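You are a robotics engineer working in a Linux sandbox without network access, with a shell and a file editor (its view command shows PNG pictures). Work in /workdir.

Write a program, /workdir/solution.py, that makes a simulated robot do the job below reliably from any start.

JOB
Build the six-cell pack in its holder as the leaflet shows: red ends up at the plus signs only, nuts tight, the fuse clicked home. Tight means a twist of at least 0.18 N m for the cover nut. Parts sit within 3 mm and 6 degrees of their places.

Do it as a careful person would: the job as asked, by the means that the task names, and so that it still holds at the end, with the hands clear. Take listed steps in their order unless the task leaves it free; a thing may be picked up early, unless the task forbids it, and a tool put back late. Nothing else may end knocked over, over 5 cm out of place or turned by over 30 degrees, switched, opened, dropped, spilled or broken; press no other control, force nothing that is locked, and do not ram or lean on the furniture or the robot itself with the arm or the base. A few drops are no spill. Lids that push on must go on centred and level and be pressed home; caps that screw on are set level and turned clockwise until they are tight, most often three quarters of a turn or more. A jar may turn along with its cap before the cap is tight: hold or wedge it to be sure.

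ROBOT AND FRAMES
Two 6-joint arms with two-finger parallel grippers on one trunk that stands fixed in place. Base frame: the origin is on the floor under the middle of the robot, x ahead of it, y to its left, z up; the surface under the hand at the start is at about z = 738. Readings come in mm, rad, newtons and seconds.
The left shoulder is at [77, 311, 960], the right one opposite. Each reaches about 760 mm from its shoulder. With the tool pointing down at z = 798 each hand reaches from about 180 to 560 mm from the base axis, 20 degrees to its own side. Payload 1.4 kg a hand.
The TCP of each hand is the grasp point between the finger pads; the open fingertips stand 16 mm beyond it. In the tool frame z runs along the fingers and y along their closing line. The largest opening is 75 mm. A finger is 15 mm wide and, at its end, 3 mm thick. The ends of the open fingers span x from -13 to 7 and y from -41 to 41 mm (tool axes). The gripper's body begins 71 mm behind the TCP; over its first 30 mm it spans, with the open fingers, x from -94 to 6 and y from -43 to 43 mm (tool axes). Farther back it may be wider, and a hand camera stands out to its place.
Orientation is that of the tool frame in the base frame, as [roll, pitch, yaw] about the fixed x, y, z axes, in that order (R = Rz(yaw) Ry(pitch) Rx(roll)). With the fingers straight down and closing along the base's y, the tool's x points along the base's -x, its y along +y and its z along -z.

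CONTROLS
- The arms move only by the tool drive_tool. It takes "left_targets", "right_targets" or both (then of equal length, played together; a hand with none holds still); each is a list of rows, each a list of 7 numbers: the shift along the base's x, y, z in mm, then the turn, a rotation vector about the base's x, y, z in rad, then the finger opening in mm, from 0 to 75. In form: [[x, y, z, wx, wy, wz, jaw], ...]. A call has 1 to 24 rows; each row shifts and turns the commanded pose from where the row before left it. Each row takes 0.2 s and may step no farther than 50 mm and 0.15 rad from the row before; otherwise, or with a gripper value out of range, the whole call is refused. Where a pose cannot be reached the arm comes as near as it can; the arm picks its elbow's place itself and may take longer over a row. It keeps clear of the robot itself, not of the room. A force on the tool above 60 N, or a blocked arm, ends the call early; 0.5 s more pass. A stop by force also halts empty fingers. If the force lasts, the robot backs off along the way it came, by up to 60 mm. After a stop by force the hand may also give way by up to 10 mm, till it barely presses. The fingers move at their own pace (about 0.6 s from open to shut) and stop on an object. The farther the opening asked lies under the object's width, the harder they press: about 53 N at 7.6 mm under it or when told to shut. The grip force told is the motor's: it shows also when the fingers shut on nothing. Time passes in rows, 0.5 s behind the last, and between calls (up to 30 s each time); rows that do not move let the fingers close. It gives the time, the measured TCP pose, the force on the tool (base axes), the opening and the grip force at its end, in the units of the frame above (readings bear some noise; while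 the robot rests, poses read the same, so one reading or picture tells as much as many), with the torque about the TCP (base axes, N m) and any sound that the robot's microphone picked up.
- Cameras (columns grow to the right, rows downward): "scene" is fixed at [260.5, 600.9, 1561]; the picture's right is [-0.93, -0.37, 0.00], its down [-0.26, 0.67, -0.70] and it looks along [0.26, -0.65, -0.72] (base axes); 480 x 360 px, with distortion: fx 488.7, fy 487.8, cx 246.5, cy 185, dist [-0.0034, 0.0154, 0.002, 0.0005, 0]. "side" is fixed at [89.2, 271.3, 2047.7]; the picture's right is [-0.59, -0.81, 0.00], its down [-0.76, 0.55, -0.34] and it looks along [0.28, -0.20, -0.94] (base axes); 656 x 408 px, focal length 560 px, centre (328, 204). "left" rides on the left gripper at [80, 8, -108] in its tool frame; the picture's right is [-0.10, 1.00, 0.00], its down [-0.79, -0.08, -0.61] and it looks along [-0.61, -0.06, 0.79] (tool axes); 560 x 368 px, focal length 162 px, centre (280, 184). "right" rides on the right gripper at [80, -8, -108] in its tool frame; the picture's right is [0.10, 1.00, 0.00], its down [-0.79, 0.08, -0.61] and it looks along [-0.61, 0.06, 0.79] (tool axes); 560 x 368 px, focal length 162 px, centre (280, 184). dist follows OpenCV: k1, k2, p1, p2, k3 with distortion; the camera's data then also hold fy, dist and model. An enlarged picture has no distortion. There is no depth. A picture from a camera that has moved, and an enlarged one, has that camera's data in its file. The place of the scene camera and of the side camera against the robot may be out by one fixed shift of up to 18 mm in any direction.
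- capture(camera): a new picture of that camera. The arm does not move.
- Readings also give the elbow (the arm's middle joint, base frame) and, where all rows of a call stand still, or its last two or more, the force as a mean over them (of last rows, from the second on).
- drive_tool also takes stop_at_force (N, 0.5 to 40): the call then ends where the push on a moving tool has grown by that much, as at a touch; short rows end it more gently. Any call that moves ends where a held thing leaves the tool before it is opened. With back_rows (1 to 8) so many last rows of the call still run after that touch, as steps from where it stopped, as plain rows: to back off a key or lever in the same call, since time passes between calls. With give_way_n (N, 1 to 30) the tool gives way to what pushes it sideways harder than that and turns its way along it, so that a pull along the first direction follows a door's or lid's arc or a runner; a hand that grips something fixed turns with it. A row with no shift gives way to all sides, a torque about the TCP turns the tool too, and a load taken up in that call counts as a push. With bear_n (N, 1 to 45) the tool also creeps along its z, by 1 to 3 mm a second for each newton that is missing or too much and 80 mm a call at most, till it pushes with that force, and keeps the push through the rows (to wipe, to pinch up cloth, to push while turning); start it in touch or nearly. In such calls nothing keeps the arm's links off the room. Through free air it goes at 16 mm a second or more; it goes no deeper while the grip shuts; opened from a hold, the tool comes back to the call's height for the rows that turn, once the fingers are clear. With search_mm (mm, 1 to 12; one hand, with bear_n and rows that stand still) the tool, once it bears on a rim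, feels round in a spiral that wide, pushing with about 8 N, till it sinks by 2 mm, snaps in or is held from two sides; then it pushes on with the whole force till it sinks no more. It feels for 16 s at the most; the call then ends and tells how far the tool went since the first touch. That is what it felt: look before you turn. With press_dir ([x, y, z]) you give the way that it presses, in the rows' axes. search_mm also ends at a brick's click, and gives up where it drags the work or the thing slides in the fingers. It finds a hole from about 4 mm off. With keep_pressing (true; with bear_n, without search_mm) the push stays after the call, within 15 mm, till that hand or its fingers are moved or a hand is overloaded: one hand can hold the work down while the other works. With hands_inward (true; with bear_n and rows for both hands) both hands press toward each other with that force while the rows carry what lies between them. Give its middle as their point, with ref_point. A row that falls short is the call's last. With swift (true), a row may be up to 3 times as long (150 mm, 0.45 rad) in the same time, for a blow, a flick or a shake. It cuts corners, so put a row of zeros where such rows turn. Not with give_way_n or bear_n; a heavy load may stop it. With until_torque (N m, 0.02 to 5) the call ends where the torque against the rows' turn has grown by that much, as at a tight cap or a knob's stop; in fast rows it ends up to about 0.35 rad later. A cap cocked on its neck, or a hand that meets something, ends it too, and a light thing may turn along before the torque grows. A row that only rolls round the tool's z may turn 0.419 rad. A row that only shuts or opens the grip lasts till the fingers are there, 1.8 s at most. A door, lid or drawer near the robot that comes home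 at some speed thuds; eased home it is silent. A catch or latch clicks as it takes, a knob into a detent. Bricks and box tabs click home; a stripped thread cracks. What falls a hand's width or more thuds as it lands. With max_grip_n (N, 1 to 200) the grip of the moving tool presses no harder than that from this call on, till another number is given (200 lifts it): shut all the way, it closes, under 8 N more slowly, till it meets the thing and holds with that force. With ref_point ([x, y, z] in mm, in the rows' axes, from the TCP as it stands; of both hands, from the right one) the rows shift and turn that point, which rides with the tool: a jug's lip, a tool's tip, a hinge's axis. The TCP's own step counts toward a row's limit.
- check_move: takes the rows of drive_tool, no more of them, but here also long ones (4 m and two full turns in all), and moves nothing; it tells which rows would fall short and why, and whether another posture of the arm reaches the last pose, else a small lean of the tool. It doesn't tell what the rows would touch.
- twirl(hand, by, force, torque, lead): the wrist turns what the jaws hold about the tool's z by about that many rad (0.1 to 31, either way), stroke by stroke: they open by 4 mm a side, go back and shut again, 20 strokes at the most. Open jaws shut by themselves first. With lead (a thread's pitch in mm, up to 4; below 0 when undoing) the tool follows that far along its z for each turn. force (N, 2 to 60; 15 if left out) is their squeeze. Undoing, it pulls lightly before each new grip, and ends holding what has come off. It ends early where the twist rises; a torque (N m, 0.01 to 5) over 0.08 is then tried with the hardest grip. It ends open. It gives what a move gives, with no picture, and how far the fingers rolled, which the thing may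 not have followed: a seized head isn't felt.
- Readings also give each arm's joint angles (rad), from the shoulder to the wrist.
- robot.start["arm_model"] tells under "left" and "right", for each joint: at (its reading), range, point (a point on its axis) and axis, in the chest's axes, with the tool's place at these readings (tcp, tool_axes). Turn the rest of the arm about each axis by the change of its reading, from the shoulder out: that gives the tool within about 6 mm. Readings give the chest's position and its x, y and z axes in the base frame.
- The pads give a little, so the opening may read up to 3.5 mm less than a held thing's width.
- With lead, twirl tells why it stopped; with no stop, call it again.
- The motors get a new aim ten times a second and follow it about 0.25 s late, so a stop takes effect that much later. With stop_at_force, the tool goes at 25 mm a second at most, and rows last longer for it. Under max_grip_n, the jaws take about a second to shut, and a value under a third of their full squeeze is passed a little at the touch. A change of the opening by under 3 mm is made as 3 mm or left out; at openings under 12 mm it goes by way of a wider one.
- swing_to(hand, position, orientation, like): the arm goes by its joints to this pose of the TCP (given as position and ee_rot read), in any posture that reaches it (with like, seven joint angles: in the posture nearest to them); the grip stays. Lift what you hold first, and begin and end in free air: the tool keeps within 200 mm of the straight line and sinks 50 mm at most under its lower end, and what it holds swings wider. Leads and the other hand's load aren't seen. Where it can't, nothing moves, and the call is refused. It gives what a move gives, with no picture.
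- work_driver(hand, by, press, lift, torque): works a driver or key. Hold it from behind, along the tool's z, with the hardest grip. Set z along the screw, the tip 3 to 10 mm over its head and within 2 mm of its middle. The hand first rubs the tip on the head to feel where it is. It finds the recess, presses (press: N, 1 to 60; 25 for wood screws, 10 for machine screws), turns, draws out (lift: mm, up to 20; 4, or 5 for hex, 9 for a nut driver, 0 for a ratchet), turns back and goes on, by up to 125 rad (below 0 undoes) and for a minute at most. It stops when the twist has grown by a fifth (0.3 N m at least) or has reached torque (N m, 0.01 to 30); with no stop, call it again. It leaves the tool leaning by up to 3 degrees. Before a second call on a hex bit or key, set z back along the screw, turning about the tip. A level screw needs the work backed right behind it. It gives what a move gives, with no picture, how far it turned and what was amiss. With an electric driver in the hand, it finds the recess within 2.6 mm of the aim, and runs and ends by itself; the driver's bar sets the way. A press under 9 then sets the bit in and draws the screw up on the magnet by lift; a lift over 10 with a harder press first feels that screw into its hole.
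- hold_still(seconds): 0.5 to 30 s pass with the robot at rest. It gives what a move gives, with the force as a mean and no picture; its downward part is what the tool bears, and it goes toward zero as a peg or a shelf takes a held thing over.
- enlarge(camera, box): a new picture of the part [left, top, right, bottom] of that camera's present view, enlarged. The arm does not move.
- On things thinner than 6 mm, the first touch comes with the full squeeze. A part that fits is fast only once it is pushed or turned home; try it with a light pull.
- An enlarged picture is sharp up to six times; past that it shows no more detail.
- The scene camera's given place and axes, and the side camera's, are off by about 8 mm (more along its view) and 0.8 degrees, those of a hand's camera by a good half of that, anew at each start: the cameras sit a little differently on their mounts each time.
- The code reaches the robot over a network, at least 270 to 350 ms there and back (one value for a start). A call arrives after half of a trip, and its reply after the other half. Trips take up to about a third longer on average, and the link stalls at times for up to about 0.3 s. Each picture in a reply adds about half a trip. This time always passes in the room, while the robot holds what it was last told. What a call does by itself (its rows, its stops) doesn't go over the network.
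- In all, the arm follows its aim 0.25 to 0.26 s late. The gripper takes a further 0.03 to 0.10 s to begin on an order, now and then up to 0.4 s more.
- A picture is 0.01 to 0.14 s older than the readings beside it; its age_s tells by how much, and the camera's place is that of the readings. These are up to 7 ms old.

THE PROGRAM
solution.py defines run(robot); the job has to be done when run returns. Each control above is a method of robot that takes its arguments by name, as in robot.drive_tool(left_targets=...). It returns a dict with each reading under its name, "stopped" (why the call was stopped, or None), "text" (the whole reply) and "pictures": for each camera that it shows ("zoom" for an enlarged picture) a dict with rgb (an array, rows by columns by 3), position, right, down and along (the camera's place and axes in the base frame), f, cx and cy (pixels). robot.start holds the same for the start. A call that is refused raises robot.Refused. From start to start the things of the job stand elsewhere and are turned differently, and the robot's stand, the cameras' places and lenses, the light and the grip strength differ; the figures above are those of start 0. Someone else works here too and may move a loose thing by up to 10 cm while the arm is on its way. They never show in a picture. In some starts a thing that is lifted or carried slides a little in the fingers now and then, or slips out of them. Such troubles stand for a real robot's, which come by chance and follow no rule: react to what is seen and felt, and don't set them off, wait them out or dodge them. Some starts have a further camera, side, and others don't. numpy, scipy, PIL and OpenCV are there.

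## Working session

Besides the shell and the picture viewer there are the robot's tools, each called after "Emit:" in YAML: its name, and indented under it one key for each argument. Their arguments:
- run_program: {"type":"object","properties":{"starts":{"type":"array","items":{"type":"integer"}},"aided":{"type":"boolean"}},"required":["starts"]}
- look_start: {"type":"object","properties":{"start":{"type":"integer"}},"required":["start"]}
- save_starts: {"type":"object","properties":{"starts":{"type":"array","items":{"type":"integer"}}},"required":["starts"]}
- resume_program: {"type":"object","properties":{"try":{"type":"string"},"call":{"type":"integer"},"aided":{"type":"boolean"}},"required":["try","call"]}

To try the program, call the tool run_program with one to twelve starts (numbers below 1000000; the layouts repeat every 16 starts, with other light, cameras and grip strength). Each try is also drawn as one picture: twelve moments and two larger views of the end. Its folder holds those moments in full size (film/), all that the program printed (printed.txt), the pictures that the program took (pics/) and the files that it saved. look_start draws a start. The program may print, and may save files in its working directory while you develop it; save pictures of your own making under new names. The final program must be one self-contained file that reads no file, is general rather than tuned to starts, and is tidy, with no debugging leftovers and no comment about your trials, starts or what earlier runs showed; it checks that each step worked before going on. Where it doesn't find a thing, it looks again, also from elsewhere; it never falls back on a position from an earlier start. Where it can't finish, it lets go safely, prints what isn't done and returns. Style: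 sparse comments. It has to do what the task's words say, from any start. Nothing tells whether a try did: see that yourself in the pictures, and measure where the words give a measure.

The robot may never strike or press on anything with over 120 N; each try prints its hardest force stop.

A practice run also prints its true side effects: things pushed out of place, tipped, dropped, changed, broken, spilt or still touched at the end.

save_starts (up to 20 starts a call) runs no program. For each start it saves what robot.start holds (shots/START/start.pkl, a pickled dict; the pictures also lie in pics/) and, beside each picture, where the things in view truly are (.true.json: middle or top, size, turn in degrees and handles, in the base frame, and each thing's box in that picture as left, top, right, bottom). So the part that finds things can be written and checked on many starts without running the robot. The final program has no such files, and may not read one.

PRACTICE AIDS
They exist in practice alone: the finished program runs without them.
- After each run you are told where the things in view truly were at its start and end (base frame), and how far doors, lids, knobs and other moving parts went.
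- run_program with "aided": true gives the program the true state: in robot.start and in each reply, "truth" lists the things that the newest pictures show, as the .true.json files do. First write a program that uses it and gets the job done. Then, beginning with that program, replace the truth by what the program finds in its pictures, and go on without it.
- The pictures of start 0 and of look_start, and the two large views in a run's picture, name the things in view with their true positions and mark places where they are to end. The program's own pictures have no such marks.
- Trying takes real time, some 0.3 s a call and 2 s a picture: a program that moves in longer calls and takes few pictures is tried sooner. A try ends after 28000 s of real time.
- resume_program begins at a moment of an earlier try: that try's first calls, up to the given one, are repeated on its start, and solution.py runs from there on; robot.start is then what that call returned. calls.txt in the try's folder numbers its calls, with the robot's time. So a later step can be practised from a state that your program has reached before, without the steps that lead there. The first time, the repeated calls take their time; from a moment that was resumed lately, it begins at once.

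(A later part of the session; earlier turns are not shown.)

View /workdir/out/a.png

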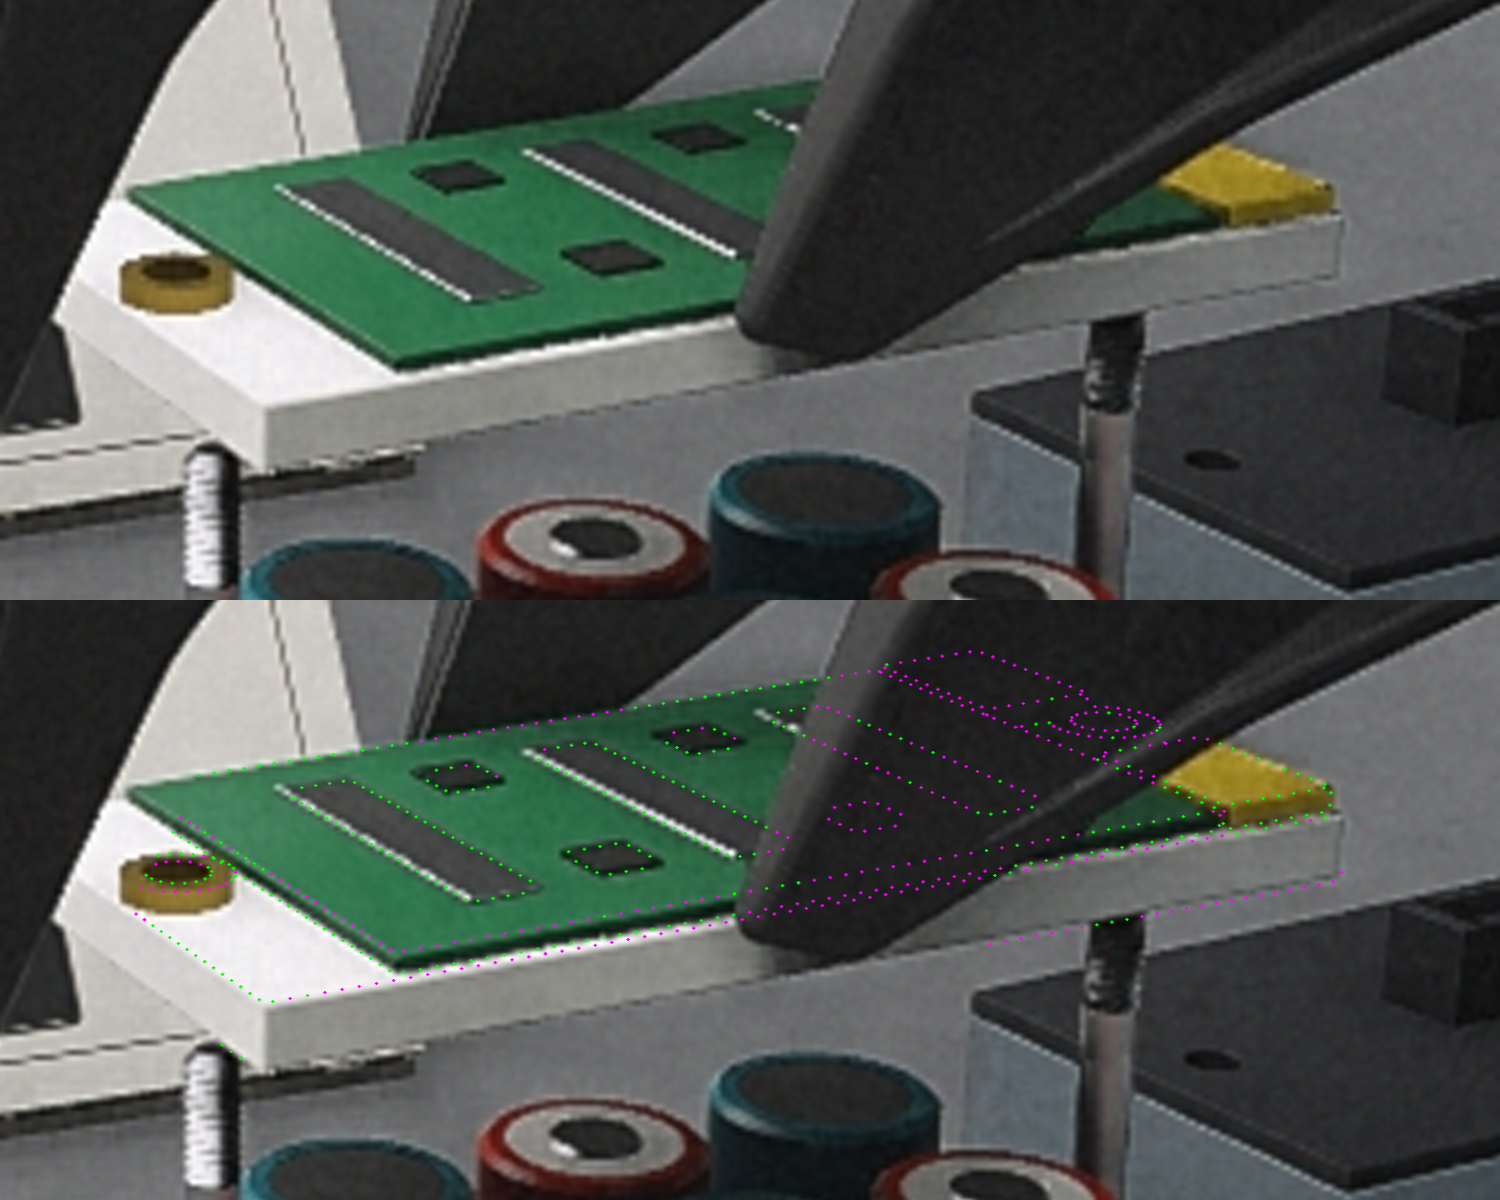

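```bash
cd /workdir && wc -l src/*.py exp/*.py dev/*.py && cat src/a_geom.py src/b_vision.py
```

```text
  126 src/a_geom.py
  280 src/b_vision.py
   63 src/c_shapes.py
  140 src/d_arm.py
  137 src/e_plan.py
  105 src/f_bench.py
   98 exp/common.py
   26 exp/e1.py
   18 exp/e2.py
   16 exp/e3.py
   18 exp/e4.py
   10 exp/e5.py
   40 dev/arm0.py
   42 dev/armerr.py
    8 dev/build.py
    9 dev/cal0.py
   17 dev/feas.py
   30 dev/fitcase.py
   42 dev/fitfing.py
   40 dev/fitparts.py
   18 dev/fric.py
   43 dev/hyst.py
   46 dev/kin.py
   18 dev/kin0.py
   11 dev/layouts.py
   42 dev/lib.py
   20 dev/mont.py
    9 dev/plot.py
   23 dev/see.py
   60 dev/spy.py
   14 dev/steps.py
   14 dev/tile.py
   34 dev/tri0.py
 1617 total
"""Builds the six-cell pack: cells, contact board, cover, nuts, fuse."""
import collections
import functools
import itertools
import operator

import cv2
import numpy as np
from scipy.optimize import least_squares
from scipy.spatial import ConvexHull
from scipy.spatial.transform import Rotation

# ---------------------------------------------------------------- geometry

EX, EY, EZ = np.eye(3)
norm = np.linalg.norm
rad = np.radians


def unit(v):
    return v / np.maximum(norm(v, axis=-1, keepdims=True), 1e-9)


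def rot(v):
    return Rotation.from_rotvec(v).as_matrix()


def rotvec(R):
    return Rotation.from_matrix(R[:3, :3]).as_rotvec()


def pose(p=(0, 0, 0), R=np.eye(3)):
    T = np.eye(4)
    T[:3, :3], T[:3, 3] = R, p
    return T


def flat(p, yaw=0.0):
    return pose(p, rot(EZ * yaw))


def inv(T):
    return pose(-T[:3, :3].T @ T[:3, 3], T[:3, :3].T)


def apply(T, X):
    return np.asarray(X, float) @ T[:3, :3].T + T[:3, 3]


def twist(v):
    return pose(v[:3], rot(v[3:]))


def untwist(T):
    return np.r_[T[:3, 3], rotvec(T)]


def shifted(T, d):
    return pose(T[:3, 3] + d, T[:3, :3])


def turned(T, v, about):
    return pose(about + rot(v) @ (T[:3, 3] - about), rot(v) @ T[:3, :3])


def between(a, b):
    """The shortest rotation vector that takes direction a to direction b."""
    c = np.cross(a, b)
    return unit(c) * np.arctan2(norm(c), a @ b)


def wrap(a, period=2 * np.pi):
    return (a + period / 2) % period - period / 2


def heading(v):
    return np.arctan2(v[1], v[0])


def tool(p, yaw, tilt):
    """Fingers closing level, leaning by tilt toward the heading yaw."""
    return pose(p, rot(EZ * yaw) @ rot(-EY * tilt) @ np.diag([-1.0, 1.0, -1.0]))


# -------------------------------------------------------------- kinematics

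SIDE = {"left": 1.0, "right": -1.0}
Q_LOW = np.array([-2.58, -1.535, 0.55, -1.535, 0.035, -2.059])
Q_HIGH = np.array([3.01, 2.059, 3.054, 1.535, 3.106, 2.059])
FLANGE = pose((-44, 0, -166.3), np.diag([-1.0, 1.0, -1.0]))


def links(hand, q):
    s, a = SIDE[hand], q - np.pi / 2
    steps = [((60, 300 * s, 960), -s * q[0] * EZ), ((20, 0, 0), q[1] * EY), ((0, 0, 264), a[2] * EY),
             ((245, 0, 60), a[3] * EY), ((0, 0, -74), s * a[4] * EX), ((0, 0, 0), s * q[5] * EZ)]
    turns = rot([v for _, v in steps])
    frames = [pose(p, R) for (p, _), R in zip(steps, turns)] + [FLANGE]
    return list(itertools.accumulate(frames, np.matmul))


def forward(hand, q):
    return links(hand, q)[-1]


def joints(hand, T):
    s, fore = SIDE[hand], np.hypot(245, 60)
    wrist = T[:3, 3] - 166.3 * T[:3, 2] - 44 * T[:3, 0] - (60, 300 * s, 960)
    azimuth = heading(wrist)
    wrist, x, z = np.array([wrist, T[:3, 0], T[:3, 2]]) @ rot(EZ * azimuth)
    pitch, lean = np.arctan2(-z[0], -z[2]), np.arcsin(np.clip(z[1], -1, 1))
    out, up = wrist[0] + 74 * np.sin(pitch) - 20, wrist[2] + 74 * np.cos(pitch)
    span = np.hypot(out, up)
    if not 60 < span < 264 + fore:
        return None
    shoulder = np.arctan2(out, up) - np.arccos((264**2 + span**2 - fore**2) / (2 * 264 * span))
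    elbow = np.pi - np.arccos((264**2 + fore**2 - span**2) / (2 * 264 * fore)) + np.arctan2(60, 245)
    x = x @ rot(EY * pitch) @ rot(EX * lean)
    return np.array([-s * azimuth, shoulder, elbow, pitch - shoulder - elbow + np.pi,
                     np.pi / 2 + s * lean, s * heading(-x)])


def leeway(hand, T):
    """How far (rad) the tightest joint is from its end at this pose."""
    q = joints(hand, T)
    return -1.0 if q is None else min((q - Q_LOW).min(), (Q_HIGH - q).min())


# ------------------------------------------------- shapes and model fitting

PAINT = {
    "table": (125, 125, 128), "wood": (205, 160, 122), "block": (170, 138, 88), "white": (228, 228, 228),
    "case": (74, 74, 77), "hole": (22, 22, 22), "red": (200, 52, 50), "yellow": (235, 205, 85),
    "teal": (45, 125, 140), "green": (45, 125, 75), "orange": (245, 140, 50), "brass": (150, 120, 40),
    "lid": (68, 70, 75), "glass": (125, 140, 148), "finger": (38, 38, 38), "metal": (np.nan,) * 3,
}


def tone(rgb):
    return np.log(np.asarray(rgb, np.float32) + 14.0)


class Solid:
    """A convex piece: its bounding planes, and points along the edges that are worth looking for."""

    def __init__(self, corners, paint, lines=(), step=1.5):
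        self.corners = np.array(corners, float)
        planes = ConvexHull(self.corners).equations
        planes = planes[np.unique(planes.round(5), axis=0, return_index=True)[1]]
        self.normals, self.offsets = planes[:, :3], -planes[:, 3]
        self.middle = self.corners.mean(0)
        self.radius = norm(self.corners - self.middle, axis=1).max()
        self.paint = np.array(PAINT[paint], float)
        self.points, self.tangents, self.barrel = np.zeros((0, 3)), np.zeros((0, 3)), None
        for a, b in lines:
            a, b = np.array(a, float), np.array(b, float)
            n = max(2, int(round(norm(b - a) / step)))
            self.add(a + np.outer((np.arange(n) + 0.5) / n, b - a), np.tile(unit(b - a), (n, 1)))

    def add(self, points, tangents):
        self.points, self.tangents = np.vstack([self.points, points]), np.vstack([self.tangents, tangents])

    def edges(self, eye):
        if self.barrel is None:
            return self.points, self.tangents
        x, y, r, heights = self.barrel
        to_eye = eye[:2] - (x, y)
        spread = np.arccos(min(1.0, r / max(norm(to_eye), 1e-6)))
        sides = [np.c_[np.tile((x + r * np.cos(a), y + r * np.sin(a)), (len(heights), 1)), heights]
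                 for a in (heading(to_eye) - spread, heading(to_eye) + spread)]
        return np.vstack([self.points, *sides]), np.vstack([self.tangents, np.tile(EZ, (2 * len(heights), 1))])


def box(middle, size, paint, step=1.5, quiet=False):
    signs = np.array(list(itertools.product((-1, 1), repeat=3)))
    corners = np.array(middle) + signs * np.array(size) / 2
    thin = int(np.argmin(size))
    lines = [(corners[i], corners[j]) for i, j in itertools.combinations(range(8), 2)
             if (signs[i] != signs[j]).sum() == 1
             and (size[thin] > 0.3 or signs[i, thin] == signs[j, thin] == np.sign(middle[thin]))]
    return Solid(corners, paint, () if quiet else lines, step)


def drum(x, y, r, z0, z1, paint, step=1.5, rims=(0, 1), sides=True):
    a = np.arange(24) * np.pi / 12
    solid = Solid([(x + r * np.cos(t), y + r * np.sin(t), z) for t in a for z in (z0, z1)], paint)
    a = np.linspace(0, 2 * np.pi, max(12, int(round(2 * np.pi * r / step))), endpoint=False)
    for z in np.array((z0, z1))[list(rims)]:
        solid.add(np.c_[x + r * np.cos(a), y + r * np.sin(a), 0 * a + z], np.c_[-np.sin(a), np.cos(a), 0 * a])
    if sides:
        n = max(2, int(round((z1 - z0) / step)))
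        solid.barrel = (x, y, r, z0 + (z1 - z0) * (np.arange(n) + 0.5) / n)
    return solid


def spot(x, y, r, z, paint, step=1.2):
    return drum(x, y, r, z - 0.05, z + 0.05, paint, step, rims=(1,), sides=False)


def corners_of(shape):
    return np.vstack([s.corners for s in shape])


def cast(shape, T, eye, rays, grow=0.0):
    """Distance to the first hit along each unit ray, and the colour expected there."""
    eye, rays = apply(inv(T), eye), rays @ T[:3, :3]
    depth, colour = np.full(len(rays), np.inf), np.tile(np.array(PAINT["table"], float), (len(rays), 1))
    for s in shape:
        to_middle = s.middle - eye
        near = np.flatnonzero(to_middle @ to_middle - (rays @ to_middle) ** 2 < (s.radius + 2 * abs(grow)) ** 2)
        if not len(near):
            continue
        slope = rays[near] @ s.normals.T
        t = (s.offsets + grow - s.normals @ eye) / np.where(abs(slope) < 1e-9, 1e-9, slope)
        enter = np.where(slope < 0, t, -np.inf)
        first = enter.max(1)
        hit = (first < np.where(slope >= 0, t, np.inf).min(1)) & (first > 0) & (first < depth[near])
        upward = s.normals[enter[hit].argmax(1)] @ T[2, :3]
        depth[near[hit]] = first[hit]
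        colour[near[hit]] = np.outer(0.58 + 0.42 * np.clip(upward, -0.3, 1), s.paint)
    return depth, colour


def camera_pose(picture):
    U, _, V = np.linalg.svd(np.c_[picture["right"], picture["down"], picture["along"]])
    return pose(picture["position"], U @ V)


class View:
    """One picture, with the true pose of its camera."""

    def __init__(self, picture, T):
        self.rgb, self.T = picture["rgb"], T
        self.f = np.array([picture["f"], picture.get("fy", picture["f"])])
        self.centre = np.array([picture["cx"], picture["cy"]]) - 0.5
        self.size = np.array(self.rgb.shape[1::-1])

    def smooth(self):
        return cv2.GaussianBlur(self.rgb.astype(np.float32), (0, 0), 0.7)

    def project(self, X):
        c = apply(inv(self.T), X)
        return self.centre + self.f * c[..., :2] / np.maximum(c[..., 2:], 1.0)

    def rays(self, uv):
        xy = (np.asarray(uv, float) - self.centre) / self.f
        return unit(np.concatenate([xy, np.ones_like(xy[..., :1])], -1)) @ self.T[:3, :3].T

    def on_level(self, uv, z):
        d = self.rays(uv)
        return self.T[:3, 3] + d * (z - self.T[2, 3]) / np.minimum(d[..., 2:], -1e-3)

    def inside(self, uv, border=3):
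        return ((uv >= border) & (uv < self.size - 1 - border)).all(-1)

    def sample(self, image, uv):
        uv = uv.astype(np.float32)
        return cv2.remap(image, uv[..., 0], uv[..., 1], cv2.INTER_LINEAR, borderMode=cv2.BORDER_REPLICATE)


def shape_edges(shape, eye):
    return map(np.vstack, zip(*(s.edges(eye) for s in shape)))


class Outline:
    """The edges of a shape that a view should show, each with the change of colour across it."""

    def __init__(self, view, shape, T, others=(), border=3):
        eye = view.T[:3, 3]
        points, tangents = shape_edges(shape, apply(inv(T), eye))
        X = apply(T, points)
        uv, reach = view.project(X), norm(X - eye, axis=1)
        along = view.project(X + 0.1 * tangents @ T[:3, :3].T) - uv
        keep = np.flatnonzero(view.inside(uv, border) & (norm(along, axis=1) > 0.025 * view.f[0] / reach))
        for body, at, grow in [(shape, T, -0.12), *others]:
            keep = keep[cast(body, at, eye, unit(X[keep] - eye), grow)[0] > reach[keep] - 0.3]
        normal = unit(along[keep]) @ [[0, 1], [-1, 0]]
        rays = view.rays(np.vstack([uv[keep] + 1.3 * normal, uv[keep] - 1.3 * normal]))
        depth, colour = cast(shape, T, eye, rays)
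        for body, at, _ in others:
            d, c = cast(body, at, eye, rays)
            behind = (d < depth) & (d > np.tile(reach[keep], 2))
            depth[behind], colour[behind] = d[behind], c[behind]
        change = np.subtract(*np.split(tone(colour), 2))
        clear = ~(norm(change, axis=1) < 0.25)
        self.index, self.normal, self.change = keep[clear], normal[clear], np.nan_to_num(unit(change[clear]))
        self.points, self.uv = points[self.index], uv[self.index]
        self.unsigned = ~self.change.any(1)

    def match(self, change):
        """How well each measured change of colour (edges by anything by 3) suits its edge, 0 to 1."""
        size = norm(change, axis=-1)
        agree = np.einsum("n...c,nc->n...", change, self.change) / (size + 1e-6)
        agree[self.unsigned] = 0.75
        return size / (size + 0.12) * np.clip(0.25 + 0.85 * agree, 0, 1)

    def candidates(self, view, span):
        """Offsets along the normals at which the picture has an edge, and their worth."""
        steps = np.arange(-span - 2, span + 2.1, 0.5)
        line = self.uv[:, None] + steps[:, None] * self.normal[:, None]
        side = (self.normal @ [[0, 1], [-1, 0]])[:, None]
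        profile = sum(view.sample(view.smooth, line + k * side) for k in (-1.2, 0, 1.2)) / 3
        slope = norm(profile[:, 2:] - profile[:, :-2], axis=-1)
        before, here, after = slope[:, 1:-3], slope[:, 2:-2], slope[:, 3:-1]
        shades = tone(profile)
        worth = self.match(shades[:, 6:] - shades[:, :-6]) * ((here >= before) & (here > after))
        bend = np.minimum(before - 2 * here + after, -1e-6)
        return steps[3:-3] + 0.25 * np.clip((before - after) / bend, -1, 1), np.where(worth > 0.25, worth, 0)


def pixel_slopes(view, T, points):
    """How each point's pixel moves when the body is shifted and turned in its own axes."""
    M = inv(view.T) @ T
    c = apply(M, points)
    J = np.zeros((len(c), 2, 3))
    J[:, 0, 0], J[:, 1, 1] = view.f[0] / c[:, 2], view.f[1] / c[:, 2]
    J[:, :, 2] = -view.f * c[:, :2] / c[:, 2:] ** 2
    J = J @ M[:3, :3]
    return np.concatenate([J, np.cross(points[:, None], J)], axis=2)


def spread(shift, turn, T=np.eye(4), frame=np.eye(4)):
    """Covariance of a body's pose (own axes) that is unsure by shift (mm) and turn (deg) about a frame."""
    M = inv(T) @ frame
    A = np.kron(np.eye(2), M[:3, :3])
    A[:3, 3:] = np.cross(M[:3, 3], M[:3, :3].T).T
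    return A @ np.diag(np.r_[np.ones(3) * shift, np.ones(3) * rad(turn)] ** 2) @ A.T


class Fit:
    def __init__(self, T, score=0.0, count=0, info=np.zeros((6, 6))):
        self.T, self.score, self.count, self.info = T, score, count, info


def refine(views, shape, T, cov, others=(), spans=(8, 4, 2.5), prior=None):
    """Pulls a pose onto the edges in the views. score is the share of expected edges that are found."""
    prior, stiffness = T if prior is None else prior, np.linalg.inv(cov)
    for span in spans:
        seen = []
        for view in views:
            outline = Outline(view, shape, T, others)
            if len(outline.uv):
                J = np.einsum("nk,nkj->nj", outline.normal, pixel_slopes(view, T, outline.points))
                seen.append((J, *outline.candidates(view, span)))
        if not seen:
            return Fit(T)
        J, offsets, worth = map(np.vstack, zip(*seen))
        rows, step, drift = np.arange(len(J)), np.zeros(6), untwist(inv(prior) @ T)
        for width in np.geomspace(0.6 * span, max(0.6, 0.15 * span), 8):
            miss = offsets - (J @ step)[:, None]
            weight = worth / (1 + (miss / width) ** 2) ** 2
            best = weight.argmax(1)
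            miss, weight = miss[rows, best], weight[rows, best] / max(1.0, width**2)
            info = J.T @ (J * weight[:, None])
            step += np.linalg.solve(info + stiffness, J.T @ (weight * miss) - stiffness @ (drift + step))
        T = T @ twist(step)
    found = (abs(miss) < 1.0) & (worth[rows, best] > 0.3)
    return Fit(T, found.mean(), int(found.sum()), info)


def nudged(view, T, point, shift, cov):
    """The likeliest pose that moves the pixel of one of the body's points by shift."""
    goal = view.project(apply(T, point)) + shift
    for _ in range(3):
        J = pixel_slopes(view, T, point[None])[0]
        T = T @ twist(cov @ J.T @ np.linalg.solve(J @ cov @ J.T + np.eye(2), goal - view.project(apply(T, point))))
    return T


def slide(view, shape, guesses, cov, reach, others=(), keep=3):
    """Slides each guess across the picture by up to reach (px); gives the best (pose, guess) pairs."""
    cell = max(1.5, reach / 22)
    shades = cv2.GaussianBlur(tone(view.rgb), (0, 0), 0.75 * cell)
    slopes = np.dstack([cv2.Sobel(shades, cv2.CV_32F, *d) * 0.3 * cell for d in ((1, 0), (0, 1))])
    slopes = np.pad(slopes, ((1, 1), (1, 1), (0, 0)))
    grid = np.arange(-reach, reach + 0.1, cell)
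    shifts = np.array([s for s in itertools.product(grid, grid) if norm(s) <= reach + cell])
    results = []
    for T in guesses:
        outline = Outline(view, shape, T, others)
        if len(outline.uv) < 12:
            continue
        some = np.unique(np.linspace(0, len(outline.uv) - 1, 220).astype(int))
        outline.change, outline.unsigned = outline.change[some], outline.unsigned[some]
        at = np.clip(np.rint(outline.uv[some, None] + shifts).astype(int) + 1, 0, view.size + 1)
        g, n = slopes[at[..., 1], at[..., 0]], outline.normal[some, None].astype(np.float32)
        across = g[..., :3] * n[..., :1] + g[..., 3:] * n[..., 1:]
        askew = norm(g[..., 3:] * n[..., :1] - g[..., :3] * n[..., 1:], axis=-1)
        size = norm(across, axis=-1)
        score = (outline.match(across) * size**2 / (size**2 + 3 * askew**2 + 1e-9)).mean(0)
        for _ in range(keep):
            k = score.argmax()
            results.append((score[k], T, outline.points.mean(0), shifts[k]))
            score[norm(shifts - shifts[k], axis=1) < 3 * cell] = -1
    results.sort(key=lambda r: -r[0])
    return [(nudged(view, T, middle, shift, cov), T) for _, T, middle, shift in results[:keep]]


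def locate(view, shape, guesses, cov, slack, others=(), keep=3):
    """The best fit among the guesses, which may be off by slack (mm)."""
    reach = slack * view.f[0] / max(40.0, apply(inv(view.T), guesses[0][:3, 3])[2])
    spans = (max(6.0, reach / 6), 5, 2.5)
    fits = [refine([view], shape, T, cov, others, spans, guess)
            for T, guess in slide(view, shape, guesses, cov, reach, others, keep)]
    return max(fits, key=lambda f: f.score * np.sqrt(f.count), default=Fit(guesses[0]))
```

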